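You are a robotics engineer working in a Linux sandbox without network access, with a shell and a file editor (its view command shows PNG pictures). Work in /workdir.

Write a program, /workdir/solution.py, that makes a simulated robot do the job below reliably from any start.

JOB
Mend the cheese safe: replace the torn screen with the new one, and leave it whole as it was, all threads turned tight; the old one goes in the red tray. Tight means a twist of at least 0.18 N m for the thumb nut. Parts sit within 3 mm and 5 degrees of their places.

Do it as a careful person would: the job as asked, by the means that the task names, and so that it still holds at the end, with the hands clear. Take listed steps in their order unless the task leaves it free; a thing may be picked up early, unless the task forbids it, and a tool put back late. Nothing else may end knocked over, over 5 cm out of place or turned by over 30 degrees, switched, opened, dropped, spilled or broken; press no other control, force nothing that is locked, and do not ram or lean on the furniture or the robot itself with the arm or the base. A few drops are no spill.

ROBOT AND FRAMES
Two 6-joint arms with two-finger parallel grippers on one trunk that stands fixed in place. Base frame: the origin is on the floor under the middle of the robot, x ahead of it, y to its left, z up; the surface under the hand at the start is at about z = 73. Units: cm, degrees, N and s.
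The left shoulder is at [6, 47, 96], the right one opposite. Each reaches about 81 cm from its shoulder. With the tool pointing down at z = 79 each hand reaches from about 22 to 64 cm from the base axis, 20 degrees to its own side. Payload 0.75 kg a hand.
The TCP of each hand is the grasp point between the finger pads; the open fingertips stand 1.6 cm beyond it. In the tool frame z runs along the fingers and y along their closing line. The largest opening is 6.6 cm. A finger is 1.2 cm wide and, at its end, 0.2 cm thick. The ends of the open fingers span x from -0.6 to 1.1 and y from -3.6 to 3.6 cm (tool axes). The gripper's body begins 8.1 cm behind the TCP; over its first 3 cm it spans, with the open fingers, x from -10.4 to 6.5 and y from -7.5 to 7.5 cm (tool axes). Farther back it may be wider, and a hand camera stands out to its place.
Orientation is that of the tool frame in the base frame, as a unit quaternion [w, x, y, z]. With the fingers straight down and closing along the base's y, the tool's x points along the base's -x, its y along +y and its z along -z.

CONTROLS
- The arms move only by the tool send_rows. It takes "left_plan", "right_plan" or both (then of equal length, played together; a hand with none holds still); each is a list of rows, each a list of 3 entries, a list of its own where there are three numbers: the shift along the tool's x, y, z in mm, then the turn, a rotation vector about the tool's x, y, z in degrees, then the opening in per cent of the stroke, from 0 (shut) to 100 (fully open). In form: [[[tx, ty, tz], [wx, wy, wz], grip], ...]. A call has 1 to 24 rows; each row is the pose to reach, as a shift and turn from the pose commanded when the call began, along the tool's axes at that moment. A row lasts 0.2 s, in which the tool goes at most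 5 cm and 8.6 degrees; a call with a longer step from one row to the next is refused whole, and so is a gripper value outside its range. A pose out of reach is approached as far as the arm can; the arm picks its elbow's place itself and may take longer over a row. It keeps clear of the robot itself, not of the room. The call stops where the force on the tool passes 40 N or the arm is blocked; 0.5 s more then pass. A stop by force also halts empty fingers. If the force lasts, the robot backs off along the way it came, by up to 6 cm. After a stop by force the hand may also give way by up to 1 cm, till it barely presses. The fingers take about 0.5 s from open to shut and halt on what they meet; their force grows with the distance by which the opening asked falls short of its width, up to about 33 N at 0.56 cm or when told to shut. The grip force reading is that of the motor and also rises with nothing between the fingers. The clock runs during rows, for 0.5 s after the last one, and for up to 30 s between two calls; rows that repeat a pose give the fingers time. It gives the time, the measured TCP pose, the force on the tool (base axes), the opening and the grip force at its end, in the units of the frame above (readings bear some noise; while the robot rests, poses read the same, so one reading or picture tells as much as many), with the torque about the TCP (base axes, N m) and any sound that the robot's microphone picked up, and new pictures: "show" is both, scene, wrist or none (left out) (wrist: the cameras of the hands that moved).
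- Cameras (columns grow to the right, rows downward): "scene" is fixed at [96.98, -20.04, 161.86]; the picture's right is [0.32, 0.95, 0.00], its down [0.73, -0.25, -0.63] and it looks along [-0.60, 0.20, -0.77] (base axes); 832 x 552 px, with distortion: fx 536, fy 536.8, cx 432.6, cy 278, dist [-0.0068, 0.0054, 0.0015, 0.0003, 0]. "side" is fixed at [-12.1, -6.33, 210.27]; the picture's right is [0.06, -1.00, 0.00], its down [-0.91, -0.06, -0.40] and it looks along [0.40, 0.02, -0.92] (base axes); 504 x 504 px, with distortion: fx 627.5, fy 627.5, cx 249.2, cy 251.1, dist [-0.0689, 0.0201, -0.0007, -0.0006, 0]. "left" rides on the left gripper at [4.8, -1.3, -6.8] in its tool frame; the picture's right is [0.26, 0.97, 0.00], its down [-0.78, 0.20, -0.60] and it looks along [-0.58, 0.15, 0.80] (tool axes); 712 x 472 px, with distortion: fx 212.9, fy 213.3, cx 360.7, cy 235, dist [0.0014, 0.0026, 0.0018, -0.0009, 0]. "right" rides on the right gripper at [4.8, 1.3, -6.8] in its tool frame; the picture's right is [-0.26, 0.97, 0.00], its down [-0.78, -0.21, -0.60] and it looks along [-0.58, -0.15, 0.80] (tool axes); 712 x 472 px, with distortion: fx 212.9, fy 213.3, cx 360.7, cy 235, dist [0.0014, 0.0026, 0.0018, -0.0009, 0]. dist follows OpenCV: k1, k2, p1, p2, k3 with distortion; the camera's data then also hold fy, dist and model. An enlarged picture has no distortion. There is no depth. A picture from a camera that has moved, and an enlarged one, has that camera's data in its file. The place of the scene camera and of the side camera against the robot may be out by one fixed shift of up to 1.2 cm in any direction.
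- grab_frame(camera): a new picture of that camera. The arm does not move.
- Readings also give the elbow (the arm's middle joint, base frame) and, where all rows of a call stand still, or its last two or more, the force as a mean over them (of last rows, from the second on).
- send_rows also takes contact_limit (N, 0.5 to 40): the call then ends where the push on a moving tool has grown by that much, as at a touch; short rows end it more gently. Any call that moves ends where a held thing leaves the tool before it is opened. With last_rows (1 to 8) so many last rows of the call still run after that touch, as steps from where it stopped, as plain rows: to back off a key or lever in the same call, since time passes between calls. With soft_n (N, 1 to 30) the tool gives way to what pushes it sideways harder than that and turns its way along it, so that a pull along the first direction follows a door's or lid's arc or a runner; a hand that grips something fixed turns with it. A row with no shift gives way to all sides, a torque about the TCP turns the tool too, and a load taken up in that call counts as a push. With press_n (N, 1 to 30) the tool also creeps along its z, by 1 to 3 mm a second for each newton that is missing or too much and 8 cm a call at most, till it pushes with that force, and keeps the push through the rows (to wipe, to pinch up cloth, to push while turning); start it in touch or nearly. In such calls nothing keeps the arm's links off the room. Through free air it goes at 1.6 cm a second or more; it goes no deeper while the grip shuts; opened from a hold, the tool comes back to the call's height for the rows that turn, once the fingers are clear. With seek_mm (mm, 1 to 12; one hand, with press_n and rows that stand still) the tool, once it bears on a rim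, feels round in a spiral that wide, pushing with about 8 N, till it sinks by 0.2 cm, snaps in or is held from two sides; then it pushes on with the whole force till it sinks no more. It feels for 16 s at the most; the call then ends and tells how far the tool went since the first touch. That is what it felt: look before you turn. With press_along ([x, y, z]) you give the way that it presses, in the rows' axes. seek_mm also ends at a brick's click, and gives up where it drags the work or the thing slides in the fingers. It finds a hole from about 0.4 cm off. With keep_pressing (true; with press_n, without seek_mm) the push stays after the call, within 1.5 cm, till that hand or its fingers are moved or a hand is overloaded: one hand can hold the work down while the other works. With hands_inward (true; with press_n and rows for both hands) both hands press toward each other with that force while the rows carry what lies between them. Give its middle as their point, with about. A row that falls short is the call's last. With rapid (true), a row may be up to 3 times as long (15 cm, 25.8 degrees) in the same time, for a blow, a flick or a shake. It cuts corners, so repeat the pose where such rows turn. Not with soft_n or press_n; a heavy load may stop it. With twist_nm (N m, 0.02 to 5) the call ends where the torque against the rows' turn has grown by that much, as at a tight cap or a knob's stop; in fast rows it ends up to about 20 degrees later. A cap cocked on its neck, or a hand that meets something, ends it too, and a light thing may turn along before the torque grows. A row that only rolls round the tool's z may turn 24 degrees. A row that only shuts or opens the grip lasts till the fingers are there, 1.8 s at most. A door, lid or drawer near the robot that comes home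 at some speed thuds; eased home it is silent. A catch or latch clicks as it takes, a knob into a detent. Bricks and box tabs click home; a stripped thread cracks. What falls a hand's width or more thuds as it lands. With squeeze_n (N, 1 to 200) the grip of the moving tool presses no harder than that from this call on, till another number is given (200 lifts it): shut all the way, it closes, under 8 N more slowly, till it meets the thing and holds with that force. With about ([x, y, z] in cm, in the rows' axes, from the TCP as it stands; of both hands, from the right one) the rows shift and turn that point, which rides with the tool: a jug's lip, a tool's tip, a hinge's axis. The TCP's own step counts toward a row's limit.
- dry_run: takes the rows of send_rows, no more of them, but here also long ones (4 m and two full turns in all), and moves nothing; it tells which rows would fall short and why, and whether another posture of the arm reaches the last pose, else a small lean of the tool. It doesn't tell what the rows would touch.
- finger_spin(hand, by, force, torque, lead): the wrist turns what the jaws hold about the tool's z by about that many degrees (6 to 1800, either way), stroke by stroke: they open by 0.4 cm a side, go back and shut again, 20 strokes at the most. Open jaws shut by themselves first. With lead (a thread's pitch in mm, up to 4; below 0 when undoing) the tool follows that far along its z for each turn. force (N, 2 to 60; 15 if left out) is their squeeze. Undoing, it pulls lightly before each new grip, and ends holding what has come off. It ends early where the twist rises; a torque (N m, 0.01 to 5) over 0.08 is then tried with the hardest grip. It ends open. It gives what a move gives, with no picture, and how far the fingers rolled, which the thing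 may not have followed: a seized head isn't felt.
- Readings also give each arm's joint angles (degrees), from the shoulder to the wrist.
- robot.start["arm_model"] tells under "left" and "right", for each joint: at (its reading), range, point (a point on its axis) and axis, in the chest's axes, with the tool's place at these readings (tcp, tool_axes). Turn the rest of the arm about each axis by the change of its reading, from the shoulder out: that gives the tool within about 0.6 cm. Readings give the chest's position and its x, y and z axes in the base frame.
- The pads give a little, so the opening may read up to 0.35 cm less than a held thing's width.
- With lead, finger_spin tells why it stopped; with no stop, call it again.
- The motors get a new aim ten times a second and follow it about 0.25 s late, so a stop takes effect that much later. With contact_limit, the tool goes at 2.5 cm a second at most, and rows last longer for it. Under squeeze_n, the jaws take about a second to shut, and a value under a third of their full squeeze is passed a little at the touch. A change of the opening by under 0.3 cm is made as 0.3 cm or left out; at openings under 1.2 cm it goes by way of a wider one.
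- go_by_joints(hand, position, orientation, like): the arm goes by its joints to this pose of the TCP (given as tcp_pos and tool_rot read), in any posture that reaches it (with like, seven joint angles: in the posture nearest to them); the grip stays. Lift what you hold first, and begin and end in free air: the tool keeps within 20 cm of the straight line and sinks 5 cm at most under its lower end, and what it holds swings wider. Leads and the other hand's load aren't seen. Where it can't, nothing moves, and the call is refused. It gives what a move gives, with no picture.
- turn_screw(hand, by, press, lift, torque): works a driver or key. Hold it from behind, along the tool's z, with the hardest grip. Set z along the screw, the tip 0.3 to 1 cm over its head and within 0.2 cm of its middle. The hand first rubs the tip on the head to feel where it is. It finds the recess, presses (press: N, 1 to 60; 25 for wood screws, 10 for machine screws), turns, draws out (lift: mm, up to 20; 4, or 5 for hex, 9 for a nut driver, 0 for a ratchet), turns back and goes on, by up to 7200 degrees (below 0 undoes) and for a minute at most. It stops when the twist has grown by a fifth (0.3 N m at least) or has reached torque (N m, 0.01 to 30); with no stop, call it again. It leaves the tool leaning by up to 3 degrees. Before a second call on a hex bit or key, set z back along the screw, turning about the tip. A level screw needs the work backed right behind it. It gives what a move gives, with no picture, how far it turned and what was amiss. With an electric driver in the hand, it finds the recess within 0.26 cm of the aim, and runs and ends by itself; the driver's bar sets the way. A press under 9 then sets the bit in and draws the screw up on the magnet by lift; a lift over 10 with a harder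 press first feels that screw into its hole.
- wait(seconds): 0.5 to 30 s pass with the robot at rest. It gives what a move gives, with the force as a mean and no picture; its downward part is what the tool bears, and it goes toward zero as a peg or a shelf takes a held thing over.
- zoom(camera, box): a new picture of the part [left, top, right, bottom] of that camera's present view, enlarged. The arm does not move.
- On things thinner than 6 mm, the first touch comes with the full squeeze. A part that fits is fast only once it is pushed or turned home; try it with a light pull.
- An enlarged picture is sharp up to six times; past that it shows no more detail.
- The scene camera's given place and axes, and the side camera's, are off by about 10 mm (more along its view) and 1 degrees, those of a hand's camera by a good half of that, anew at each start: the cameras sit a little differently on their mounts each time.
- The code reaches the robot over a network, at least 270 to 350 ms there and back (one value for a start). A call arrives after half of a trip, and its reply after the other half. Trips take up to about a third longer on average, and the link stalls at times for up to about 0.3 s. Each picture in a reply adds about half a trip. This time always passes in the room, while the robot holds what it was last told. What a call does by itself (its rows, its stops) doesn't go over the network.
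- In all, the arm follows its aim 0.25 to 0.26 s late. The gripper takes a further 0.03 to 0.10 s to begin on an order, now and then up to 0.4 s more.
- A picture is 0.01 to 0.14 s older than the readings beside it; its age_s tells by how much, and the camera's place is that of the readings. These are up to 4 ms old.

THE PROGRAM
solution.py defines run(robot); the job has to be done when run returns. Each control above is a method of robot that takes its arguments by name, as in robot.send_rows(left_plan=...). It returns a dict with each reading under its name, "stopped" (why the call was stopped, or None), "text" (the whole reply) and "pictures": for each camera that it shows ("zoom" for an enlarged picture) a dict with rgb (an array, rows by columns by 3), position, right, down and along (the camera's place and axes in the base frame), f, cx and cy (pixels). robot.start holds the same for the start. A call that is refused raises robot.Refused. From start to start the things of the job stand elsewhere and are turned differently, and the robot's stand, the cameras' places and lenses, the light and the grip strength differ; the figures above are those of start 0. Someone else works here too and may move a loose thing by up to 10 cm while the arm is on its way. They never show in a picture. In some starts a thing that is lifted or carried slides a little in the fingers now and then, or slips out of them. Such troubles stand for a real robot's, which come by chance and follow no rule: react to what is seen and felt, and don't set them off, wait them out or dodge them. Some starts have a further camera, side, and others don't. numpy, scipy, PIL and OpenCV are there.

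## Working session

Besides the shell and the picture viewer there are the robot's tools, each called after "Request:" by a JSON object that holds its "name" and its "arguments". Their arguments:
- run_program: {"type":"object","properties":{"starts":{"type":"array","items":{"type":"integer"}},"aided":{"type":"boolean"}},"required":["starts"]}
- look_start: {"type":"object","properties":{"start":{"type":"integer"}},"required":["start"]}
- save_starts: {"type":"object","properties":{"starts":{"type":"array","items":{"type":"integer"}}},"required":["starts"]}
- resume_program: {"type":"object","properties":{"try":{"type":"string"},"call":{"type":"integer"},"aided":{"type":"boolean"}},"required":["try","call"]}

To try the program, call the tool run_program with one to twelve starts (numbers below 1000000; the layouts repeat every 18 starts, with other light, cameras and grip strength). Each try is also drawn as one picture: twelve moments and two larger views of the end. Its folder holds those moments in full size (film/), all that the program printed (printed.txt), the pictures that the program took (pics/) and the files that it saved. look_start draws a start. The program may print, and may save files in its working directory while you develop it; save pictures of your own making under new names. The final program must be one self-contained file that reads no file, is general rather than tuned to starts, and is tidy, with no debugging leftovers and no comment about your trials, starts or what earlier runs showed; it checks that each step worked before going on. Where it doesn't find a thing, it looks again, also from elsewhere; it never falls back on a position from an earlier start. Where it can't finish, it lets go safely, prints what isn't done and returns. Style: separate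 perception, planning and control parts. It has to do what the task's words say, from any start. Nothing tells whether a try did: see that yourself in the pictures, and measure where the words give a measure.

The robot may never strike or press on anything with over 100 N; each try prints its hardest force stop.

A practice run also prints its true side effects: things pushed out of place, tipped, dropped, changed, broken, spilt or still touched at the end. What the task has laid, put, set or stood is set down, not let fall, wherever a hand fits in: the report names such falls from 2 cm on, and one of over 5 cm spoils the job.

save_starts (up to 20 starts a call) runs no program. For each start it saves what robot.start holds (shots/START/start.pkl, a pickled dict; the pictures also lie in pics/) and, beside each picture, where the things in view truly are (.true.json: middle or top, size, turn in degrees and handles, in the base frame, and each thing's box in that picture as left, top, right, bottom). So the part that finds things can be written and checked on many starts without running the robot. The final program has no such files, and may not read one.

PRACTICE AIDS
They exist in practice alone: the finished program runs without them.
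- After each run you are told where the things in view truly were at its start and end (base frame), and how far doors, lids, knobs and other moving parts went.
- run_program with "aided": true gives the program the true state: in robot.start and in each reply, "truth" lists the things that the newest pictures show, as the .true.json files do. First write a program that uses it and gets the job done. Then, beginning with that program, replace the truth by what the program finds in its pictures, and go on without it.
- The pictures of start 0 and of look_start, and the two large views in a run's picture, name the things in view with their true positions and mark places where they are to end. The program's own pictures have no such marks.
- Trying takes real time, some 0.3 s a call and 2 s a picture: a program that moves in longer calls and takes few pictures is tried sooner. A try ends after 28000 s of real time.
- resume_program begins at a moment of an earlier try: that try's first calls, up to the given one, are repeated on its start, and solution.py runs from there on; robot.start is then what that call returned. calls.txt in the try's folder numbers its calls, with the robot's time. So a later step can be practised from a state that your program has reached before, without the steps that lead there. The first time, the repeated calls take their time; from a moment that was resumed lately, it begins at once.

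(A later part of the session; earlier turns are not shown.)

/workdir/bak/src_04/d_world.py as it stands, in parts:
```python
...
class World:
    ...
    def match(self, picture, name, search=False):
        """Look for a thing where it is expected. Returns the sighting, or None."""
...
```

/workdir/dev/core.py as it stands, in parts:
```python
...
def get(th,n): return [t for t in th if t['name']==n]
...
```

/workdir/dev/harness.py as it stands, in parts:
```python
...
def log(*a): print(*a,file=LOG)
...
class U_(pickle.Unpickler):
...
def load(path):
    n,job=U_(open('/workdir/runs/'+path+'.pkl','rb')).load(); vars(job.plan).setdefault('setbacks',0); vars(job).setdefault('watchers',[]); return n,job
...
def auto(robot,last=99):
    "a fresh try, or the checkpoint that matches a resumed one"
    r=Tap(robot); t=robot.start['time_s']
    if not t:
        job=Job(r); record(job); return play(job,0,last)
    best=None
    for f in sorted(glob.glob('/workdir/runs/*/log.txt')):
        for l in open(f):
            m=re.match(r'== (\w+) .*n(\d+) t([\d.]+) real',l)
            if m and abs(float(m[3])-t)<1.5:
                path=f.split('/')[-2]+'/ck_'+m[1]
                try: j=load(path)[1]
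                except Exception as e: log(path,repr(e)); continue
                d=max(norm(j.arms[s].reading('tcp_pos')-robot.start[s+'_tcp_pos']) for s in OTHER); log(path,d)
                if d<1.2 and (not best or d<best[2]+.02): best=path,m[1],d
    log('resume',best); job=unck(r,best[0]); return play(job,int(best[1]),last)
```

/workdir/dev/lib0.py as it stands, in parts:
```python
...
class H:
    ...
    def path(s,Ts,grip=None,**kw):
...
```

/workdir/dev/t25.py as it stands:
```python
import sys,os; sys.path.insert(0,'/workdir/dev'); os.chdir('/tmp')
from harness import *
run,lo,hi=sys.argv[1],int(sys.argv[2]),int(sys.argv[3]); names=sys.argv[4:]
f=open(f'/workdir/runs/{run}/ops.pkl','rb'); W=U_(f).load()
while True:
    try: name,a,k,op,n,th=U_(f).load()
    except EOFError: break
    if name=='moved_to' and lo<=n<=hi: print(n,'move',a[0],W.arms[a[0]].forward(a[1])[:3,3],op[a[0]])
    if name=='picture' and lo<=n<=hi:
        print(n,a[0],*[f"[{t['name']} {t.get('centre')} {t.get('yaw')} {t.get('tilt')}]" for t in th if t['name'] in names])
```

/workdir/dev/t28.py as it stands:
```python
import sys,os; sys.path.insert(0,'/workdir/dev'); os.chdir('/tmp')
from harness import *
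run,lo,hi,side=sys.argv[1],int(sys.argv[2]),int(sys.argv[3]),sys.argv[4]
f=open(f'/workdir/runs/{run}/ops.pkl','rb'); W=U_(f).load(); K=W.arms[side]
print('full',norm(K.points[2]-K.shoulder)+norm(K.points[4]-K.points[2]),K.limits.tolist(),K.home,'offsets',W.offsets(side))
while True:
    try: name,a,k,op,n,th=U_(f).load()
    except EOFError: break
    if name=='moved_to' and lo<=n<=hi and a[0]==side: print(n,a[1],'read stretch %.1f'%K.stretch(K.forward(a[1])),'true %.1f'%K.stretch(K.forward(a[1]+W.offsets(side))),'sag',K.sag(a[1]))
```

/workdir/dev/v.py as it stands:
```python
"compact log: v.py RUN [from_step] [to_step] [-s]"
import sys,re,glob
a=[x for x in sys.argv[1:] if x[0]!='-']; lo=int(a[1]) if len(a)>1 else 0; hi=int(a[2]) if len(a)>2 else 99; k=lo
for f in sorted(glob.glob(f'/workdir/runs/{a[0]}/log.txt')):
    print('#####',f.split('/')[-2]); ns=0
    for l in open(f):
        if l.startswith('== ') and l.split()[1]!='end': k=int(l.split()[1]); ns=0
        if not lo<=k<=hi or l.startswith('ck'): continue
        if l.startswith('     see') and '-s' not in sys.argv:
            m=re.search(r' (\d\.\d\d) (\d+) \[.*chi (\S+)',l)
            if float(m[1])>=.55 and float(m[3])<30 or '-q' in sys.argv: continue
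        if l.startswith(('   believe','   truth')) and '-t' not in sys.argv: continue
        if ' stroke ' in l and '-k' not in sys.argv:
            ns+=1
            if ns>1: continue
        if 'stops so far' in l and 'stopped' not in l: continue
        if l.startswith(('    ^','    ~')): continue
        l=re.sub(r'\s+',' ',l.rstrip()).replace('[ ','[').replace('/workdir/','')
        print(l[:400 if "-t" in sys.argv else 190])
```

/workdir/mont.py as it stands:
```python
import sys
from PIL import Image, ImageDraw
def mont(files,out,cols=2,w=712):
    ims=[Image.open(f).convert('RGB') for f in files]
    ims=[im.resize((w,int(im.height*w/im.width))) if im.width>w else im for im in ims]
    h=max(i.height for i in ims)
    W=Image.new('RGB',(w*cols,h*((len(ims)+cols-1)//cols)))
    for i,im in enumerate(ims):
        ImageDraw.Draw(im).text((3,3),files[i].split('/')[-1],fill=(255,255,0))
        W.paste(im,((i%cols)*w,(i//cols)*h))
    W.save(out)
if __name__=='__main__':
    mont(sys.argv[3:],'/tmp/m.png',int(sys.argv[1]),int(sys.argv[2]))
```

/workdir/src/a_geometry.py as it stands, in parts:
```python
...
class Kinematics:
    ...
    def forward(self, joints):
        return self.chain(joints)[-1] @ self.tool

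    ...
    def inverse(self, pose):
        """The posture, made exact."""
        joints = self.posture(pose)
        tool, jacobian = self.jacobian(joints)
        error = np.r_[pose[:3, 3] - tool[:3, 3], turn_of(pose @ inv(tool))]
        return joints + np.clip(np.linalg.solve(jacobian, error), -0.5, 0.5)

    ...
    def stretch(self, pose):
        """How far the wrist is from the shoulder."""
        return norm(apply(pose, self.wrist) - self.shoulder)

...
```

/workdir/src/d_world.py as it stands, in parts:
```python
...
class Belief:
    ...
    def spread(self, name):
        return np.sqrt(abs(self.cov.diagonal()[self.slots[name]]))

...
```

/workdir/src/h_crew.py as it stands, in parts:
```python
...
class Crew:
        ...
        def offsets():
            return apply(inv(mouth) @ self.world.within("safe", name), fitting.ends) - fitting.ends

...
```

```bash
cd /workdir; python dev/v.py 029_start5 8 8 -s | cut -c1-150 | head -40; python dev/t25.py 029_start5 364 384 "safe roof" "cheese safe" | cut -c1-200 | head -30; grep -n "^36[6-9]\|^370" runs/029_start5/calls.txt | cut -c1-200
```

```text
##### 029_start5
== 8 put the roof back n356 t794.6 real 1358
n356 t794.6 take roof left -21.75 12
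 see 361 left roof 0.94 291 [0.03 -0.01 0.06 -0.04 -0.08 -0.06] chi 0.5
 see 363 left roof 0.94 316 [0.01 -0.04 0. -0. -0.02 -0.03] chi 0.1
 see 365 left roof 0.93 347 [0. 0. -0.01 0.03 0.02 -0.01] chi 0.1
n366 t816.4 grasp roof left 2.69 32.2
 see 367 left roof 0.89 298 [0.06 0.09 -0. -0.07 0.04 -0.06] chi 0.3
 see 369 left roof 0.43 76 [0.09 -0.06 0.11 -0.91 -1.42 -0.07] chi 1.3
 see 369 left roof 0.58 126 [0.43 -0.15 -0.16 -4.35 -11.91 -0.14] chi 5.3
 see 369 left roof 0.42 71 [0. 0.02 0.02 0.08 -0.46 -0.05] chi 0.3
 see 369 left roof 0.32 59 [0.13 -0.1 0.04 -1.34 -1.8 0.11] chi 2.0
 see 369 left roof 0.39 59 [-0.04 0.01 0.05 0.26 0.74 0.04] chi 0.2
 see 369 left roof 0.28 54 [0.19 -0.09 0.06 -1.62 -3.51 0.27] chi 2.9
 see 369 left roof 0.32 62 [0.06 0.02 -0.26 -0.27 -2.13 -0.15] chi 4.9
 see 369 left roof 0.29 63 [-0.09 0.01 0.05 0.51 2.21 -0.19] chi 1.4
 see 369 left roof 0.32 72 [0.03 -0.06 0.23 -0.51 0.35 0.23] chi 3.9
 see 369 left roof 0.29 72 [-0.02 -0.02 0.06 0.09 1.22 -0.25] chi 1.0
 see 369 left roof 0.32 77 [0.23 -0.09 0.27 -0.53 -1.13 -0.41] chi 5.3
 see 369 left roof 0.21 86 [-0.06 0.02 0.2 0.09 0.45 0.08] chi 1.9
 see 369 left roof 0.16 74 [0.04 -0.05 0.03 -0.23 0.53 0.39] chi 1.3
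 see 369 left roof 0.25 124 [0.01 -0.03 0.06 -0.76 -0.42 0.02] chi 1.1
 !! call 370 send_rows {'stopped': 'stopped in row 1 (left hand): the held thing left the tool; the commanded pose is now the measured one'}
n370 t823.0 SETBACK Stopped('the left arm stopped in row 1 (left hand): the held thing left the tool; the commanded pose is now the measured one')
 see 379 left roof 0.33 79 [0.15 -0.2 0.36 -5.67 0.21 0.65] chi 1.3
 see 381 left roof 0.84 102 [4.58 1.48 -0.79 4.84 -10.04 19.85] chi 26.7
 see 383 left roof 0.56 44 [-0.1 0.09 0.53 1.38 -1.98 -0.21] chi 3.4
n383 t843.3 found roof [42.72 6.86 72.4 4.35 -12.79 -0.19]
n383 t843.3 SETBACK Trouble('neither hand can take roof')
n385 t847.0 SETBACK Trouble('neither hand can take roof')
n387 t849.9 SETBACK Trouble('neither hand can take roof')
n389 t852.8 SETBACK Trouble('neither hand can take roof')
Traceback (most recent call last):
 File "dev/harness.py", line 108, in play
 try: job.attempt(step,*args) if hasattr(job,'attempt') else step(*args)
 ~~~~~~~~~~~^^^^^^^^^^^^
 File "src/i_job.py", line 37, in attempt
 return step(*args)
 File "src/i_job.py", line 328, in put_on_roof
 side, place = self.take("roof", knob_grip, goal, KNOB_WIDTH)
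364 move left [45.76 31.83 76.7 ] 4.68
365 left [cheese safe [45.9, 6.5, 81.8] -105.0 0] [safe roof [45.8, 31.6, 75.0] -90.0 0]
366 move left [45.76 31.85 76.67] 4.68
367 left [cheese safe [45.9, 6.5, 81.8] -105.0 0] [safe roof [45.8, 31.7, 75.0] -90.0 0]
368 move left [45.93 31.82 80.28] 2.69
369 left [cheese safe [45.9, 6.5, 81.8] -105.0 0] [safe roof [45.8, 31.8, 75.0] -89.0 0]
370 move left [45.97 31.83 80.64] 2.77
371 move left [45.97 31.83 80.64] 0.0
372 move right [ 26.97 -35.41 110.52] 3.98
373 move left [ 27.03  37.49 110.21] 0.0
374 scene [cheese safe [45.9, 6.5, 81.8] -105.0 0] [safe roof [45.8, 31.8, 75.0] -89.0 0]
375 right [cheese safe [45.9, 6.5, 81.8] -105.0 0] [safe roof [45.8, 31.8, 75.0] -89.0 0]
376 left [cheese safe [45.9, 6.5, 81.8] -105.0 0] [safe roof [45.8, 31.8, 75.0] -89.0 0]
377 side [cheese safe [45.9, 6.5, 81.8] -105.0 0] [safe roof [45.8, 31.8, 75.0] -89.0 0]
378 move left [42.96 32.69 93.38] 0.0
379 left [cheese safe [45.9, 6.5, 81.8] -105.0 0] [safe roof [45.8, 31.8, 75.0] -89.0 0]
380 move left [32.02 13.16 93.49] 0.0
381 left [cheese safe [45.9, 6.5, 81.8] -105.0 0] [safe roof [45.8, 31.8, 75.0] -89.0 0]
382 move left [39.3   7.88 92.83] 0.0
383 left [cheese safe [45.9, 6.5, 81.8] -105.0 0] [safe roof [45.8, 31.8, 75.0] -89.0 0]
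384 move left [39.33  7.87 92.85] 0.0
366:366 816.4 s send_rows
367:367 816.7 s grab_frame
368:368 819.9 s send_rows
369:369 820.2 s grab_frame
370:370 823.0 s send_rows
```

```bash
cd /workdir; python dev/t25.py 029_start1 686 696 "thumb nut" | cut -c1-200 | head -30; python dev/t28.py 029_start1 680 695 right; python dev/t28.py 029_start8 385 403 right;  python dev/t25.py 029_start8 388 403 "safe roof" "cheese safe" | cut -c1-200; python dev/v.py 029_start0 2 3 | grep park; python mont.py 3 480 runs/029_start5/dbg_0379_left.jpg runs/029_start5/dbg_0381_left.jpg runs/029_start5/dbg_0383_left.jpg runs/029_start1/dbg_0685_right.jpg runs/029_start1/dbg_0691_right.jpg runs/029_start8/dbg_0391_left.jpg
```

```text
686 move right [54.49 -0.09 92.2 ] 4.16
687 move right [54.28 -0.25 91.45] 4.16
688 move right [54.29 -0.23 91.82] 4.16
689 move right [54.53 -0.14 92.48] 4.16
690 move right [54.61 -0.17 92.6 ] 2.44
691 move right [54.81 -0.15 93.41] 4.02
691 right [thumb nut [39.7, 17.0, 90.0] 156.0 0] [thumb nut [71.2, 3.2, 74.5] -90.0 130]
692 move right [54.46 -0.15 92.16] 4.02
693 move right [54.18 -0.19 91.42] 4.02
694 move right [54.32 -0.13 91.69] 4.02
695 move right [54.3  -0.3  91.35] 4.02
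696 move left [44.75 16.23 91.42] 0.0
full 60.58640270798486 [[-175.0, 175.0], [-104.0, 70.0], [2.0, 178.0], [-175.0, 175.0], [-105.0, 126.0], [-175.0, 175.0]] [60.82 18.03 65.84  0.02 97.33 60.38] offsets [0. 0. 0. 0. 0. 0.]
680 [43.44 41.64 56.55  2.49 39.65  0.1 ] read stretch 55.9 true 55.9 sag [-0.    1.39  0.69 -0.01  0.26  0.03]
682 [43.47 42.96 60.05  2.59 35.55 -0.  ] read stretch 55.2 true 55.2 sag [-0.    1.39  0.68 -0.01  0.26  0.03]
684 [43.47 43.35 60.51  2.4  35.22 -0.  ] read stretch 55.1 true 55.1 sag [-0.    1.39  0.67 -0.01  0.25  0.03]
685 [ 35.    53.23  39.36  37.01  60.13 -56.7 ] read stretch 58.8 true 58.8 sag [-0.    1.43  0.65 -0.25  0.14  0.02]
686 [ 35.17  53.74  40.6   37.1   59.63 -58.  ] read stretch 58.6 true 58.6 sag [-0.    1.43  0.65 -0.25  0.13  0.02]
687 [ 35.2   53.76  41.68  37.01  59.41 -58.1 ] read stretch 58.4 true 58.4 sag [-0.    1.42  0.65 -0.24  0.13  0.03]
688 [ 35.19  53.82  40.84  36.79  60.13 -57.7 ] read stretch 58.6 true 58.6 sag [-0.    1.42  0.65 -0.25  0.13  0.03]
689 [ 51.75  53.67  38.72 -31.49  60.64  56.8 ] read stretch 58.9 true 58.9 sag [-0.    1.43  0.65  0.22  0.15  0.02]
690 [ 51.74  53.8   38.31 -31.69  60.91  57.4 ] read stretch 58.9 true 58.9 sag [-0.    1.43  0.65  0.23  0.15  0.03]
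691 [ 34.94  53.06  39.99  37.19  59.71 -57.3 ] read stretch 58.7 true 58.7 sag [-0.    1.43  0.65 -0.25  0.14  0.02]
692 [ 35.16  53.75  40.54  36.89  59.87 -57.7 ] read stretch 58.6 true 58.6 sag [-0.    1.43  0.65 -0.25  0.13  0.03]
693 [ 35.27  54.23  40.68  36.7   60.36 -57.7 ] read stretch 58.6 true 58.6 sag [-0.    1.42  0.65 -0.25  0.13  0.03]
694 [ 35.23  54.35  40.05  36.7   60.47 -57.7 ] read stretch 58.7 true 58.7 sag [-0.    1.43  0.65 -0.25  0.13  0.03]
695 [ 51.8   54.45  38.87 -31.21  61.19  57.  ] read stretch 58.8 true 58.8 sag [-0.    1.43  0.65  0.22  0.14  0.01]
full 60.583997141245575 [[-175.0, 175.0], [-104.0, 70.0], [2.0, 178.0], [-175.0, 175.0], [-105.0, 126.0], [-175.0, 175.0]] [51.36 13.55 76.96  0.08 90.72 51.07] offsets [0. 0. 0. 0. 0. 0.]
386 [53.05 48.77 35.6   0.42 93.32 -3.8 ] read stretch 59.2 true 59.2 sag [-0.    1.34  0.6  -0.01  0.07  0.  ]
389 [ 53.22  58.36  18.22  -0.59 104.79  -3.8 ] read stretch 60.5 true 60.5 sag [-0.    1.36  0.58 -0.    0.05 -0.01]
393 [ 53.22  58.31  18.32  -0.59 104.73  -3.8 ] read stretch 60.5 true 60.5 sag [-0.    1.36  0.58 -0.    0.05 -0.01]
394 [53.51 42.   44.81 -0.3  96.51 -3.6 ] read stretch 58.0 true 58.0 sag [-0.    1.28  0.59 -0.    0.04 -0.  ]
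396 [ 53.55  41.61  42.    -0.08 104.6   -3.6 ] read stretch 58.4 true 58.4 sag [-0.    1.25  0.57 -0.    0.01  0.  ]
398 [ 53.56  41.68  42.11  -0.08 104.53  -3.6 ] read stretch 58.4 true 58.4 sag [-0.    1.25  0.57 -0.    0.01  0.01]
400 [ 53.35  41.34  42.37  -0.28 110.3   -3.8 ] read stretch 58.4 true 58.4 sag [-0.    1.23  0.56 -0.   -0.02  0.01]
402 [ 53.04  41.4   42.29  -0.38 110.19  -3.7 ] read stretch 58.4 true 58.4 sag [-0.    1.23  0.56 -0.   -0.02  0.01]
388 left [cheese safe [40.1, -1.2, 81.8] -116.0 0] [safe roof [40.0, -1.2, 92.2] -117.0 3]
389 move right [40.55 -1.18 93.67] 2.69
390 right [cheese safe [40.1, -1.2, 81.8] -116.0 0] [safe roof [40.3, -1.2, 91.6] -117.0 7]
391 left [cheese safe [40.1, -1.2, 81.8] -116.0 0] [safe roof [40.3, -1.2, 91.6] -117.0 7]
392 move left [23.63  5.3  96.23] 2.5
393 move right [40.55 -1.18 93.66] 2.69
394 move right [37.81 -4.22 96.04] 2.69
395 right [cheese safe [40.4, -3.9, 82.8] -126.0 7] [safe roof [37.6, -4.2, 94.0] -116.0 11]
396 move right [36.56 -5.73 98.05] 2.7
397 move left [23.64  5.31 96.22] 2.5
398 move right [36.55 -5.73 97.93] 2.71
399 right [cheese safe [39.1, -7.1, 84.0] -131.0 13] [safe roof [36.1, -5.9, 95.9] -117.0 5]
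400 move right [35.52 -7.53 98.5 ] 2.71
401 move left [23.64  5.31 96.22] 2.5
402 move right [35.8  -7.66 98.48] 2.71
403 right [cheese safe [37.3, -10.0, 84.2] -130.0 14] [safe roof [35.3, -8.1, 96.5] -118.0 5]
n207 t443.5 park first nut [72. 41. 73.09]
n272 t593.8 park second nut [62. 47. 73.07]
```

View /tmp/m.png

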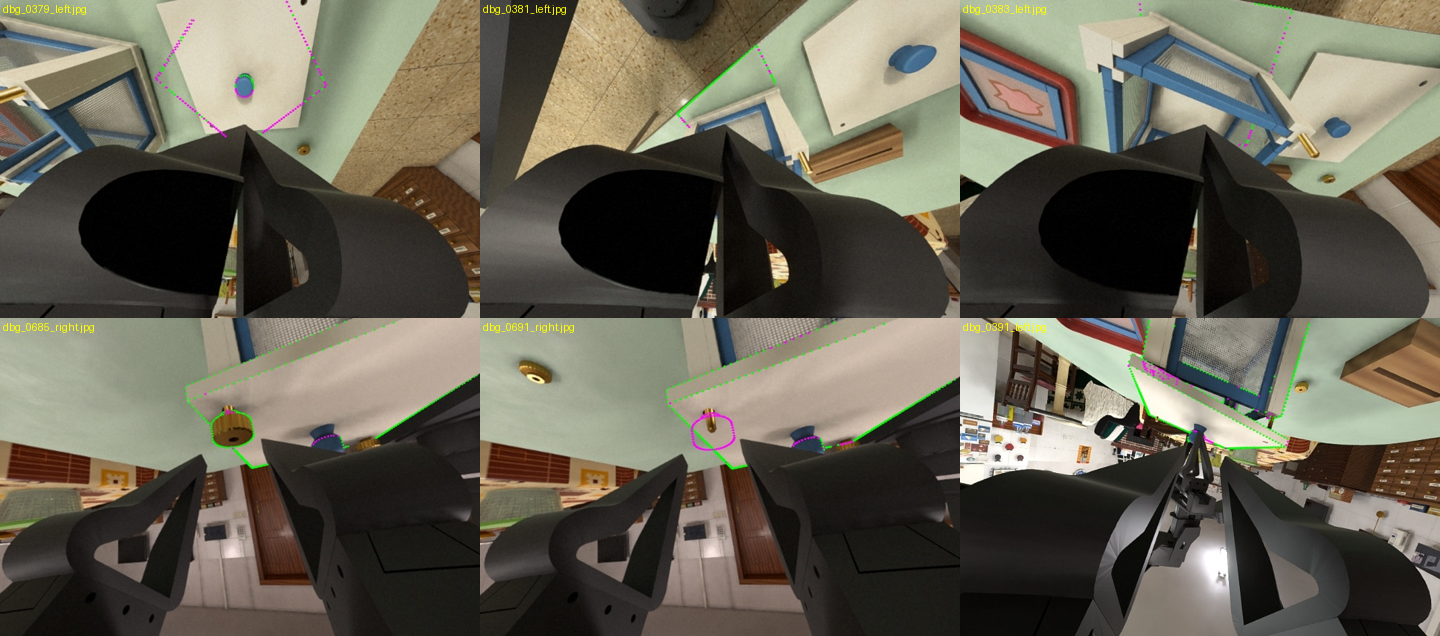

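```bash
cd /workdir; grep -H "left the tool\|has lost what\|thud" runs/*/log.txt | grep -v SETBACK | grep -v "^runs/[^:]*:core\|raise" | sed 's#runs/##; s#/log.txt##; s/the commanded pose.*//' | cut -c1-150; echo; for n in "nut" "roof" "torn" "new"; do echo -n "$n grasps: "; grep -h "grasp.*$n" runs/*/log.txt | wc -l; done; grep -H "Moved" runs/*/log.txt | grep "SETBACK\|^runs[^:]*:core" | sed 's#runs/##; s#/log.txt##' | cut -c1-120 | head -20
```

```text
008_start4:  !! call 80 send_rows {'heard': 'thud'}
013_start8:  !! call 192 send_rows {'stopped': 'stopped in row 7 (right hand): the held thing left the tool; 
021_start10:  !! call 424 send_rows {'stopped': 'stopped in row 5 (left hand): the held thing left the tool; 
023_start2:  !! call 532 send_rows {'stopped': 'stopped in row 8 (right hand): the held thing left the tool; 
028_start10:  !! call 573 send_rows {'stopped': 'stopped in row 9 (left hand): the held thing left the tool; 
028_start14:  !! call 235 send_rows {'stopped': 'stopped in row 5 (right hand): the held thing left the tool; 
028_start14:  !! call 236 wait {'heard': 'thud'}
028_start17:  !! call 216 send_rows {'stopped': 'stopped in row 8 (left hand): the held thing left the tool; 
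028_start6:  !! call 641 send_rows {'heard': 'thud'}
028_start6:  !! call 688 send_rows {'stopped': 'stopped in row 7 (left hand): the held thing left the tool; 
028_start6:  !! call 710 send_rows {'stopped': 'stopped in row 8 (left hand): the held thing left the tool; 
028_start6:  !! call 733 send_rows {'stopped': 'stopped in row 7 (left hand): the held thing left the tool; 
028_start6:  !! call 769 send_rows {'stopped': 'stopped in row 12 (left hand): the held thing left the tool; 
028_start6:  !! call 802 send_rows {'stopped': 'stopped in row 16 (left hand): the held thing left the tool; 
029_start1:  !! call 690 send_rows {'heard': 'thud'}
029_start5:  !! call 370 send_rows {'stopped': 'stopped in row 1 (left hand): the held thing left the tool; 

nut grasps: 114
roof grasps: 60
torn grasps: 60
new grasps: 31
012_start1:core.Moved: the safe is not where it was
012_start10:core.Moved: the safe is not where it was
012_start8:core.Moved: the safe is not where it was
013_start1:core.Moved: the safe is not where it was
018_start10:core.Moved: the safe is not where it was
023_start6:n507 t1078.6 SETBACK Moved('the first nut is not where it was')
023_start6:n521 t1103.5 SETBACK Moved('the first nut is not where it was')
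023_start6:n535 t1128.1 SETBACK Moved('the first nut is not where it was')
023_start6:n549 t1152.8 SETBACK Moved('the first nut is not where it was')
023_start6:n563 t1177.3 SETBACK Moved('the first nut is not where it was')
023_start6:core.Moved: the first nut is not where it was
023_start7:n379 t823.0 SETBACK Moved('the safe is not where it was')
027_start7:n501 t1055.6 SETBACK Moved('the safe is not where it was')
028_start0:n653 t1296.8 SETBACK Moved('the safe is not where it was')
028_start0:n676 t1341.8 SETBACK Moved('the safe is not where it was')
028_start0:n696 t1384.4 SETBACK Moved('the safe is not where it was')
028_start0:n717 t1426.7 SETBACK Moved('the safe is not where it was')
028_start0:core.Moved: the safe is not where it was
028_start10:n480 t995.3 SETBACK Moved('the safe is not where it was')
028_start11:n540 t1085.6 SETBACK Moved('the safe is not where it was')
```

```bash
cd /workdir; t(){ echo "--- $1 $2"; grep -B40 "call $2 send" runs/$1/log.txt | grep "grasp\|^==" | tail -1 | cut -c1-80; python dev/t25.py $1 $(($2-4)) $(($2+${4:-6})) "$3" 2>/dev/null| grep -v "^[0-9]* \(side\|scene\) *$" | cut -c1-130 | awk 'NR<=6 || /\[(thumb|safe)/' | head -8; }; t 013_start8 192 "thumb nut" 3; t 021_start10 424 "safe roof" 3; t 023_start2 532 "thumb nut" 12; t 028_start10 573 "thumb nut" 12;  t 028_start14 235 "thumb nut" 8; t 028_start17 216 "safe roof"
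```

```text
--- 013_start8 192
== 4 take off the roof n179 t395.1 real 505
--- 021_start10 424
== 10 tighten the second nut n380 t801.7 real 187
420 move left [40.05 18.25 91.3 ] 3.98
421 move left [39.99 18.24 91.29] 2.52
422 move left [39.97 18.1  91.27] 3.98
422 left [safe roof [42.0, 8.2, 90.2] -122.0 0]
423 move left [39.14 17.83 91.21] 3.98
424 move left [38.67 17.26 91.22] 4.0
--- 023_start2 532
n530 t1150.5 grasp first nut right 2.43 32.4
528 move right [ 50.61 -47.27  75.28] 4.56
529 move right [ 50.31 -47.3   75.2 ] 4.56
530 move right [ 50.16 -47.33  75.16] 4.56
531 right [thumb nut [36.2, 6.8, 90.0] 112.0 0] [thumb nut [50.4, -47.2, 73.8] 12.0 0]
532 move right [ 50.2  -47.17  78.26] 2.43
533 move left [ 27.34  36.63 110.16] 3.96
536 scene [thumb nut [36.2, 6.8, 90.0] 112.0 0] [thumb nut [50.3, -47.0, 73.8] 37.0 0]
537 right [thumb nut [36.2, 6.8, 90.0] 112.0 0] [thumb nut [50.3, -47.0, 73.8] 37.0 0]
--- 028_start10 573
569 right [thumb nut [53.4, 55.4, 73.8] 168.0 0] [thumb nut [49.3, -42.6, 73.8] 82.0 0]
570 move left [37.15 12.82 92.4 ] 0.56
571 left [thumb nut [53.4, 55.4, 73.8] 168.0 0] [thumb nut [49.3, -42.6, 73.8] 82.0 0]
572 right [thumb nut [53.4, 55.4, 73.8] 168.0 0] [thumb nut [49.3, -42.6, 73.8] 82.0 0]
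573 move left [37.11 12.61 89.14] 0.53
574 move left [37.11 12.61 89.14] 0.0
--- 028_start14 235
n229 t583.8 grasp second nut right 2.5 30.7
231 move right [28.81  6.86 93.52] 2.5
232 move right [28.76  6.9  96.43] 2.5
233 move left [45.88 11.91 93.22] 0.0
234 move left [ 27.82  37.81 109.93] 0.0
235 move right [ 27.49   3.69 104.44] 2.5
236 move left [ 27.72  37.81 109.87] 0.0
239 scene [thumb nut [56.3, -259.0, 1.3] -81.0 90] [thumb nut [39.6, 75.4, 73.8] -180.0 0]
240 right [thumb nut [39.6, 75.4, 73.8] -180.0 0]
--- 028_start17 216
n214 t530.4 grasp roof left 2.69 32.5
212 move left [41.71  2.78 91.95] 4.55
213 left [safe roof [41.7, 3.0, 90.2] -82.0 0]
214 move left [41.75  2.79 91.85] 4.55
215 left [safe roof [41.7, 3.0, 90.2] -82.0 0]
216 move left [41.56  2.97 94.59] 2.69
217 move left [41.56  2.96 94.6 ] 0.0
220 left [safe roof [41.5, 3.1, 90.2] -83.0 0]
222 left [safe roof [41.5, 3.1, 90.2] -83.0 0]
```

```bash
cd /workdir; cat dev/t25.py; cat > dev/t33.py <<'EOF'
"height change of the hand during strokes"
import sys,os; sys.path.insert(0,'/workdir/dev'); os.chdir('/tmp')
from harness import *
for run in sorted(glob.glob('/workdir/runs/'+sys.argv[1])):
    L=open(run+'/log.txt').read().split('\n'); calls={}; plan=None
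    for l in L:
        m=re.match(r'n(\d+) t\S+ plan (\w+) (\d+) (\S+) (\S+)',l)
        if m: plan=(int(m[1]),m[2],int(m[3]),round(float(m[5])-float(m[4])))
        m=re.match(r'n(\d+) t\S+ stroke',l)
        if m: calls[int(m[1])]=plan
    f=open(run+'/ops.pkl','rb'); W=U_(f).load(); J={}
    while True:
        try: name,a,k,op,n,th=U_(f).load()
        except EOFError: break
        if name=='moved_to': J[n]=a
    out={}
    for n,p in calls.items():
        if n in J and n-1 in J:
            arm=W.arms[p[1]]; b,e=arm.forward(J[n-1][1]),arm.forward(J[n][1]); out.setdefault(p,[]).append((e[2,3]-b[2,3],arm.stretch(e)))
    print(run.split('_')[-1],' | '.join(f"L{p[2]} R{p[3]} s{np.mean(v,0)[1]:.1f} dz {v[0][0]:.2f} [{np.min(v,0)[0]:.2f},{np.max(v,0)[0]:.2f}]" for p,v in out.items()))
EOF
python dev/t33.py '029_*'
```

```text
import sys,os; sys.path.insert(0,'/workdir/dev'); os.chdir('/tmp')
from harness import *
run,lo,hi=sys.argv[1],int(sys.argv[2]),int(sys.argv[3]); names=sys.argv[4:]
f=open(f'/workdir/runs/{run}/ops.pkl','rb'); W=U_(f).load()
while True:
    try: name,a,k,op,n,th=U_(f).load()
    except EOFError: break
    if name=='moved_to' and lo<=n<=hi: print(n,'move',a[0],W.arms[a[0]].forward(a[1])[:3,3],op[a[0]])
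    if name=='picture' and lo<=n<=hi:
        print(n,a[0],*[f"[{t['name']} {t.get('centre')} {t.get('yaw')} {t.get('tilt')}]" for t in th if t['name'] in names])
start0 L36 R72 s52.5 dz 1.09 [0.93,1.45] | L0 R300 s44.0 dz 0.10 [0.04,0.10] | L0 R300 s44.1 dz -0.12 [-0.12,-0.05]
start1 L42 R76 s58.8 dz 0.92 [0.84,1.02] | L0 R300 s49.3 dz 0.09 [0.05,0.17] | L0 R300 s48.7 dz -0.05 [-0.11,-0.04] | L42 R76 s58.8 dz 0.66 [-0.34,0.66]
start10 L0 R300 s58.9 dz 0.29 [-0.07,0.29] | L0 R300 s48.0 dz 0.10 [0.08,0.13] | L0 R300 s47.5 dz -0.05 [-0.12,0.06] | L0 R300 s58.6 dz -0.07 [-0.15,0.20]
start11 L0 R300 s57.9 dz 0.09 [0.06,0.25] | L0 R300 s47.8 dz 0.12 [0.04,0.36] | L0 R300 s47.6 dz -0.08 [-0.08,-0.01] | L0 R300 s56.8 dz 0.05 [-0.05,0.07]
start14 L24 R156 s58.8 dz 0.88 [0.88,1.24] | L24 R156 s59.0 dz 1.22 [1.15,1.33] | L24 R148 s58.7 dz -1.21 [-1.27,-1.15] | L12 R164 s59.3 dz -0.23 [-0.36,0.17]
start16 L36 R92 s51.7 dz -0.36 [-0.47,-0.29] | L0 R132 s45.6 dz 0.02 [-0.01,0.11] | L0 R128 s45.0 dz -0.03 [-0.07,0.00] | L30 R148 s58.7 dz 0.01 [-0.24,0.09]
start2 L30 R156 s58.9 dz 0.64 [0.56,0.66] | L0 R300 s52.7 dz 0.05 [0.01,0.09] | L0 R300 s52.6 dz -0.08 [-0.10,0.16] | L36 R144 s56.5 dz -0.44 [-0.66,-0.33]
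start3 L12 R172 s59.0 dz -0.33 [-0.34,-0.24] | L0 R300 s53.0 dz 0.08 [0.08,0.20] | L0 R300 s52.9 dz -0.08 [-0.11,-0.07] | L12 R164 s58.9 dz 0.44 [0.39,0.73]
start4 L36 R128 s58.9 dz 0.50 [0.44,0.62] | L0 R300 s44.0 dz 0.12 [0.04,0.12] | L0 R300 s43.6 dz -0.06 [-0.11,-0.06] | L36 R140 s59.3 dz -0.33 [-0.42,-0.11]
start5 L42 R132 s59.0 dz 2.53 [2.41,2.72] | L0 R300 s49.2 dz 0.09 [0.01,0.10]
start6 L42 R116 s58.9 dz 0.03 [0.02,0.20] | L0 R300 s45.9 dz 0.09 [0.01,0.17] | L0 R300 s46.0 dz -0.09 [-0.10,-0.06] | L42 R108 s58.5 dz 0.05 [-0.01,0.31]
start8 L0 R300 s54.2 dz 0.13 [0.03,0.13] | L0 R300 s50.6 dz 0.09 [0.02,0.47]
```

```bash
cd /workdir; python - <<'EOF'
s=open('/workdir/dev/t33.py').read()
s=s.replace("    out={}\n","    out={}; Wc=load(run.split('/')[-1]+'/ck_8')[1].world\n")
s=s.replace("arm.forward(J[n-1][1]),arm.forward(J[n][1])","arm.forward(J[n-1][1]+Wc.belief.of(p[1])),arm.forward(J[n][1]+Wc.belief.of(p[1]))")
open('/workdir/dev/t33.py','w').write(s)
EOF
python dev/t33.py '029_*' | sed 's/L0 R300[^|]*|\?//g'; python dev/t28.py 029_start1 100 112 right | cut -c1-70; python dev/v.py 029_start1 2 2 -k | head -8;  python - <<'EOF'
import sys,os; sys.path.insert(0,'/workdir/dev'); os.chdir('/tmp')
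from harness import *
for k in (2,3,11,12):
    j=load(f'029_start1/ck_{k}')[1]; a=j.arms['right']; print(k,'stick',a.stick,'sag',a.habits.of('sag'),'cmd',a.habits.spread('command'),'off',j.world.offsets('right'))
EOF
```

```text
start0 L36 R72 s52.5 dz -0.14 [-0.30,0.23] |  
start1 L42 R76 s58.8 dz 0.12 [0.04,0.22] |   L42 R76 s58.9 dz 1.48 [0.47,1.48]
start10    
start11    
start14 L24 R156 s58.9 dz -0.07 [-0.07,0.29] | L24 R156 s59.0 dz 0.12 [0.03,0.23] | L24 R148 s58.7 dz -0.11 [-0.17,-0.05] | L12 R164 s59.4 dz 0.26 [0.13,0.66]
start16 L36 R92 s51.7 dz 0.07 [-0.03,0.15] | L0 R132 s45.6 dz 0.03 [-0.01,0.12] | L0 R128 s45.0 dz -0.02 [-0.06,-0.00] | L30 R148 s58.7 dz -0.12 [-0.37,-0.04]
start2 L30 R156 s59.0 dz 0.10 [0.02,0.12] |   L36 R144 s56.6 dz 0.19 [-0.03,0.30]
start3 L12 R172 s59.0 dz -0.02 [-0.03,0.06] |   L12 R164 s58.8 dz 0.15 [0.09,0.43]
start4 L36 R128 s58.9 dz -0.09 [-0.14,0.03] |   L36 R140 s59.3 dz 0.28 [0.19,0.49]
start5 L42 R132 s59.0 dz -0.03 [-0.14,0.17] | 
start6 L42 R116 s58.9 dz -0.11 [-0.12,0.06] |   L42 R108 s58.5 dz 0.18 [0.12,0.44]
start8  
full 60.58640270798486 [[-175.0, 175.0], [-104.0, 70.0], [2.0, 178.0],
100 [ 50.79  54.65  39.79 -31.81  59.91  56.7 ] read stretch 58.7 true
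101 [ 33.95  54.36  40.29  36.69  59.41 -57.9 ] read stretch 58.6 true
102 [ 33.94  54.36  40.14  36.78  59.86 -57.9 ] read stretch 58.7 true
103 [ 50.79  54.54  40.11 -31.7   59.74  56.8 ] read stretch 58.7 true
104 [ 33.97  54.63  39.7   36.4   59.94 -57.7 ] read stretch 58.7 true
105 [ 33.95  54.99  39.    36.49  60.51 -57.8 ] read stretch 58.8 true
106 [ 50.85  54.61  40.08 -32.09  59.76  57.1 ] read stretch 58.7 true
107 [ 33.89  54.98  39.13  36.7   60.35 -57.7 ] read stretch 58.8 true
108 [ 33.87  55.43  38.13  36.69  61.07 -57.7 ] read stretch 58.9 true
109 [ 50.79  55.04  39.24 -31.89  60.12  56.7 ] read stretch 58.8 true
110 [ 34.03  55.03  39.02  36.2   60.11 -57.2 ] read stretch 58.8 true
111 [ 34.02  55.07  38.87  36.61  60.39 -57.5 ] read stretch 58.8 true
112 [ 50.71  55.1   38.75 -31.3   60.24  56.4 ] read stretch 58.8 true
##### 029_start1
== 2 take off the first nut n66 t123.2 real 143
n66 t123.2 plan right 42 5.18 81.18
n83 t157.5 stroke first nut -0.0 [0.05 0.03 0. ] 0.03 [-19.1 -12.8 0.7] 2.48
n86 t165.5 stroke first nut 0.02 [0.03 -0.01 -0. ] -0.0 [-15.9 -9.6 -1.8] 2.44
n89 t173.5 stroke first nut 0.03 [-0.01 -0.04 -0. ] 0.07 [-18. -11.7 0.8] 2.48
n92 t181.5 stroke first nut 0.06 [-0.05 -0.09 -0. ] 0.1 [-16.2 -10.5 0.5] 2.44
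n95 t189.3 stroke first nut 0.09 [-0.06 -0.08 -0. ] -0.03 [-17. -10.8 0.1] 2.48
2 stick [0.21 0.66 0.51 0.11 0.1  0.29] sag [-0.37 -0.1  -0.19  0.03  0.04 -0.6 ] cmd [0.06 0.04 0.07 0.09 0.1  0.1 ] off [ 0.74  0.16 -0.43 -2.34 -1.07  0.2 ]
3 stick [0.2  0.72 0.46 0.11 0.1  0.27] sag [ 0.06  0.12  0.09 -0.12  0.18  0.22] cmd [0.03 0.02 0.04 0.05 0.05 0.05] off [ 0.7   0.27 -0.38 -2.31 -1.14  0.1 ]
11 stick [0.2  0.28 0.45 0.11 0.1  0.25] sag [-0.15 -1.05  0.19  0.46 -0.26  0.19] cmd [0.03 0.02 0.03 0.04 0.04 0.05] off [ 0.83  0.26 -0.45 -2.38 -1.11  0.2 ]
12 stick [0.2  0.75 0.39 0.11 0.11 0.29] sag [-0.1  -0.47 -1.22  0.1   0.17  0.2 ] cmd [0.03 0.01 0.03 0.04 0.04 0.04] off [ 0.86  0.28 -0.48 -2.5  -1.11  0.14]
```

```bash
cd /workdir; cat > dev/t34.py <<'EOF'
"arrival at the rest pose and habits at the checkpoints"
import sys,os; sys.path.insert(0,'/workdir/dev'); os.chdir('/tmp')
from harness import *
for run in sorted(glob.glob('/workdir/runs/'+sys.argv[1])):
    run=run.split('/')[-1]
    for side in OTHER:
        out=[]
        for k in range(2,14):
            try: n,j=load(f'{run}/ck_{k}')
            except: break
            a=j.arms[side]; kin=a.kinematics
            pred=kin.forward(kin.inverse(a.command)+kin.sag(a.joints)-a.way*a.STICK); e=(kin.forward(a.joints)-pred)[:3,3]
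            out.append(f'{e[2]:.1f}' if len(sys.argv)<3 else f'\n{k} n{n} {e} {a.stick}')
        print(run,side,*out)
EOF
python dev/t34.py '029_*'; grep "!!" runs/029_start1/log.txt | cut -c1-220; grep "^==" runs/029_start1/log.txt | cut -c1-60 | tr '\n' ' '
```

```text
029_start0 left 0.0 -0.7 -0.3 -0.0 0.0 0.3 0.1 -0.1 0.1 0.0
029_start0 right 0.3 0.2 0.2 0.2 0.2 0.3 -0.3 -0.3 -0.1 0.8
029_start1 left 0.1 0.2 -0.1 -0.0 -0.0 0.3 -0.2 -0.2 -0.0 -0.1 -0.3
029_start1 right 0.2 -0.1 0.3 0.3 0.3 0.3 -0.1 -0.2 -0.1 0.7 1.7
029_start10 left 0.2 0.2 -0.4 0.1 0.0 0.2 -0.1 -0.1 0.0 -0.0 -0.2 0.7
029_start10 right 0.3 -0.0 0.4 0.4 0.4 0.3 -0.0 0.0 0.1 0.6 1.2 -0.1
029_start11 left 0.0 0.3 -0.4 -0.2 0.1 0.3 0.0 -0.1 0.0 -0.1 -0.2 0.9
029_start11 right 0.2 -0.1 0.3 0.3 0.3 0.3 0.1 -0.0 0.1 0.9 1.5 -0.3
029_start14 left 0.6 0.0 0.2 0.0 0.0 0.3 -0.1 -0.0 -0.3 0.6 1.5 0.9
029_start14 right 0.3 0.2 -0.0 0.3 0.3 0.3 -0.5 -0.0 0.2 -0.2 0.1 0.3
029_start16 left -0.0 -0.1 0.1 0.1 -0.1 0.1 -0.2 -0.0 0.0 -0.0 -0.3 -0.0
029_start16 right 0.2 0.2 0.2 0.2 0.2 0.3 -0.2 -0.2 -0.1 0.4 1.3 0.6
029_start2 left 0.2 0.1 -0.0 0.3 0.0 0.2 -0.1 0.0 -0.1 -0.1 0.1 0.7
029_start2 right 0.1 0.1 0.2 -0.3 0.3 0.4 0.0 -0.0 0.2 0.7 1.6 0.1
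029_start3 left 0.0 0.2 -0.1 0.1 -0.1 0.1 -0.2 -0.2 0.1 -0.1 -0.2 0.6
029_start3 right 0.2 0.0 0.3 -0.0 0.3 0.2 -0.1 0.0 -0.1 0.8 1.4 0.1
029_start4 left 0.2 0.2 -0.3 -0.1 -0.1 0.2 0.0 -0.2 0.0 0.0 0.1 0.7
029_start4 right 0.3 -0.1 0.4 0.4 0.4 0.4 0.0 0.1 0.1 0.6 2.2 0.1
029_start5 left 0.1 0.3 -0.2 0.0 -0.1 0.2 0.0
029_start5 right 0.2 -0.1 0.3 0.3 0.3 0.3 -0.1
029_start6 left 0.1 0.2 -0.1 -0.1 -0.2 0.2 -0.1 -0.0 -0.1 -0.0 -0.1 0.8
029_start6 right 0.2 -0.1 0.2 0.2 0.2 0.2 -0.6 -0.1 0.0 0.6 2.0 -0.0
029_start8 left 0.2 0.2 -0.2 0.3 -0.1 0.2 -0.0
029_start8 right 0.3 -0.2 0.3 -0.1 0.2 0.5 -0.5
  !! call 585 send_rows {'stopped': 'stopped in row 5 (left hand): the torque grew by the amount asked; the commanded pose is now the measured one'}
  !! call 690 send_rows {'heard': 'thud'}
== 0 find the safe n0 t0.0 real 0 == 1 find the new screen and the tray n42 t93.4 real 98 == 2 take off the first nut n66 t123.2 real 143 == 3 take off the second nut n189 t419.1 real 919 == 4 take off the roof n249 t562.1 real 1184 == 5 pull out the torn screen n270 t596.8 real 1217 == 6 lay the torn screen in the tray n291 t633.1 real 1244 == 7 put in the new screen n322 t688.2 real 1294 == 8 put the roof back n385 t821.6 real 1466 == 9 put the second nut back n502 t1104.6 real 1867 == 10 tighten the second nut n544 t1194.4 real 2004 == 11 put the first nut back n624 t1381.6 real 2401 == 12 tighten the first nut n670 t1465.2 real 2511 
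```

```bash
cd /workdir; cat > dev/t35.py <<'EOF'
"jumps of things in the truth log"
import sys,os; sys.path.insert(0,'/workdir/dev'); os.chdir('/tmp')
from harness import *
for run in sorted(glob.glob('/workdir/runs/'+sys.argv[1])):
    try: f=open(run+'/ops.pkl','rb'); W=U_(f).load()
    except: continue
    seen={}; pos={}
    while True:
        try: name,a,k,op,n,th=U_(f).load()
        except: break
        if name=='moved_to': pos[a[0]]=W.arms[a[0]].forward(a[1])[:3,3]
        for t in th or []:
            if t['name'] in('screen holder','red tray','cheese safe'):
                c=np.array(t['centre']); o=seen.get(t['name'])
                if o is not None and norm(c-o[1])>3: print(run[-12:],t['name'],o[0],o[1],'->',n,c,pos)
                seen[t['name']]=(n,c)
EOF
python dev/t35.py '0[12]*' | cut -c1-220; python dev/t25.py 029_start0 540 628 "thumb nut" | grep "7[0-9]\.[0-9], [34][0-9]\.[0-9], 73\|^62[0-9] move" | cut -c1-150 | tail -12
```

```text
s/023_start7 cheese safe 376 [43.2  3.4 81.8] -> 378 [42.1  6.3 83.9] {'left': array([35.12,  4.86, 99.24]), 'right': array([ 36.27, -13.97,  93.29])}
s/023_start7 cheese safe 379 [42.   6.3 83.9] -> 385 [43.3  3.5 81.8] {'left': array([ 27.93,  36.09, 110.12]), 'right': array([ 28.07, -37.52, 110.43])}
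s/027_start7 cheese safe 497 [39.8  3.8 81.8] -> 500 [35.9  7.4 81.8] {'left': array([28.45, 15.27, 93.94]), 'right': array([ 36.63, -14.04,  98.81])}
s/028_start0 cheese safe 643 [45.8 12.9 81.8] -> 649 [43.7 15.1 81.8] {'left': array([48.  , 15.24, 97.18]), 'right': array([ 27.23, -36.75, 110.48])}
/028_start11 screen holder 598 [46.3 32.9 74.5] -> 603 [49.  21.1 74.5] {'left': array([53.93, 15.28, 90.66]), 'right': array([ 42.67,  -3.19, 106.31])}
/028_start11 screen holder 604 [49.  21.1 74.5] -> 609 [42.9 20.8 74.5] {'left': array([60.24, 34.47, 75.6 ]), 'right': array([ 42.8 ,  -3.19, 106.28])}
s/028_start6 cheese safe 514 [40.6  6.2 81.8] -> 516 [42.4 -0.3 81.8] {'left': array([46.31,  9.38, 91.02]), 'right': array([ 41.37,  -0.76, 105.75])}
s/029_start8 cheese safe 395 [40.4 -3.9 82.8] -> 399 [39.1 -7.1 84. ] {'left': array([23.64,  5.31, 96.22]), 'right': array([36.55, -5.73, 97.93])}
s/029_start8 cheese safe 399 [39.1 -7.1 84. ] -> 403 [ 37.3 -10.   84.2] {'left': array([23.64,  5.31, 96.22]), 'right': array([35.8 , -7.66, 98.48])}
598 left [thumb nut [37.6, 20.1, 90.0] 154.0 0] [thumb nut [72.6, 40.7, 73.8] 134.0 0]
608 left [thumb nut [37.8, 20.4, 90.0] 140.0 0] [thumb nut [72.6, 40.7, 73.8] 134.0 0]
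620 move left [38.05 19.85 91.13] 3.98
620 left [thumb nut [38.2, 20.8, 90.0] 131.0 0] [thumb nut [72.6, 40.7, 73.8] 134.0 0]
621 move left [38.35 20.42 90.93] 3.98
622 move left [38.5  20.47 95.  ] 3.98
623 move right [50.4   5.15 95.89] 0.0
624 move right [ 27.13 -36.52 110.77] 0.0
625 move left [38.55 20.43 95.2 ] 3.98
626 move left [72.29 40.49 82.13] 4.57
627 left [thumb nut [38.2, 20.8, 90.0] 131.0 0] [thumb nut [79.2, 36.1, 73.8] 134.0 0]
628 move left [72.33 40.48 82.15] 4.57
```

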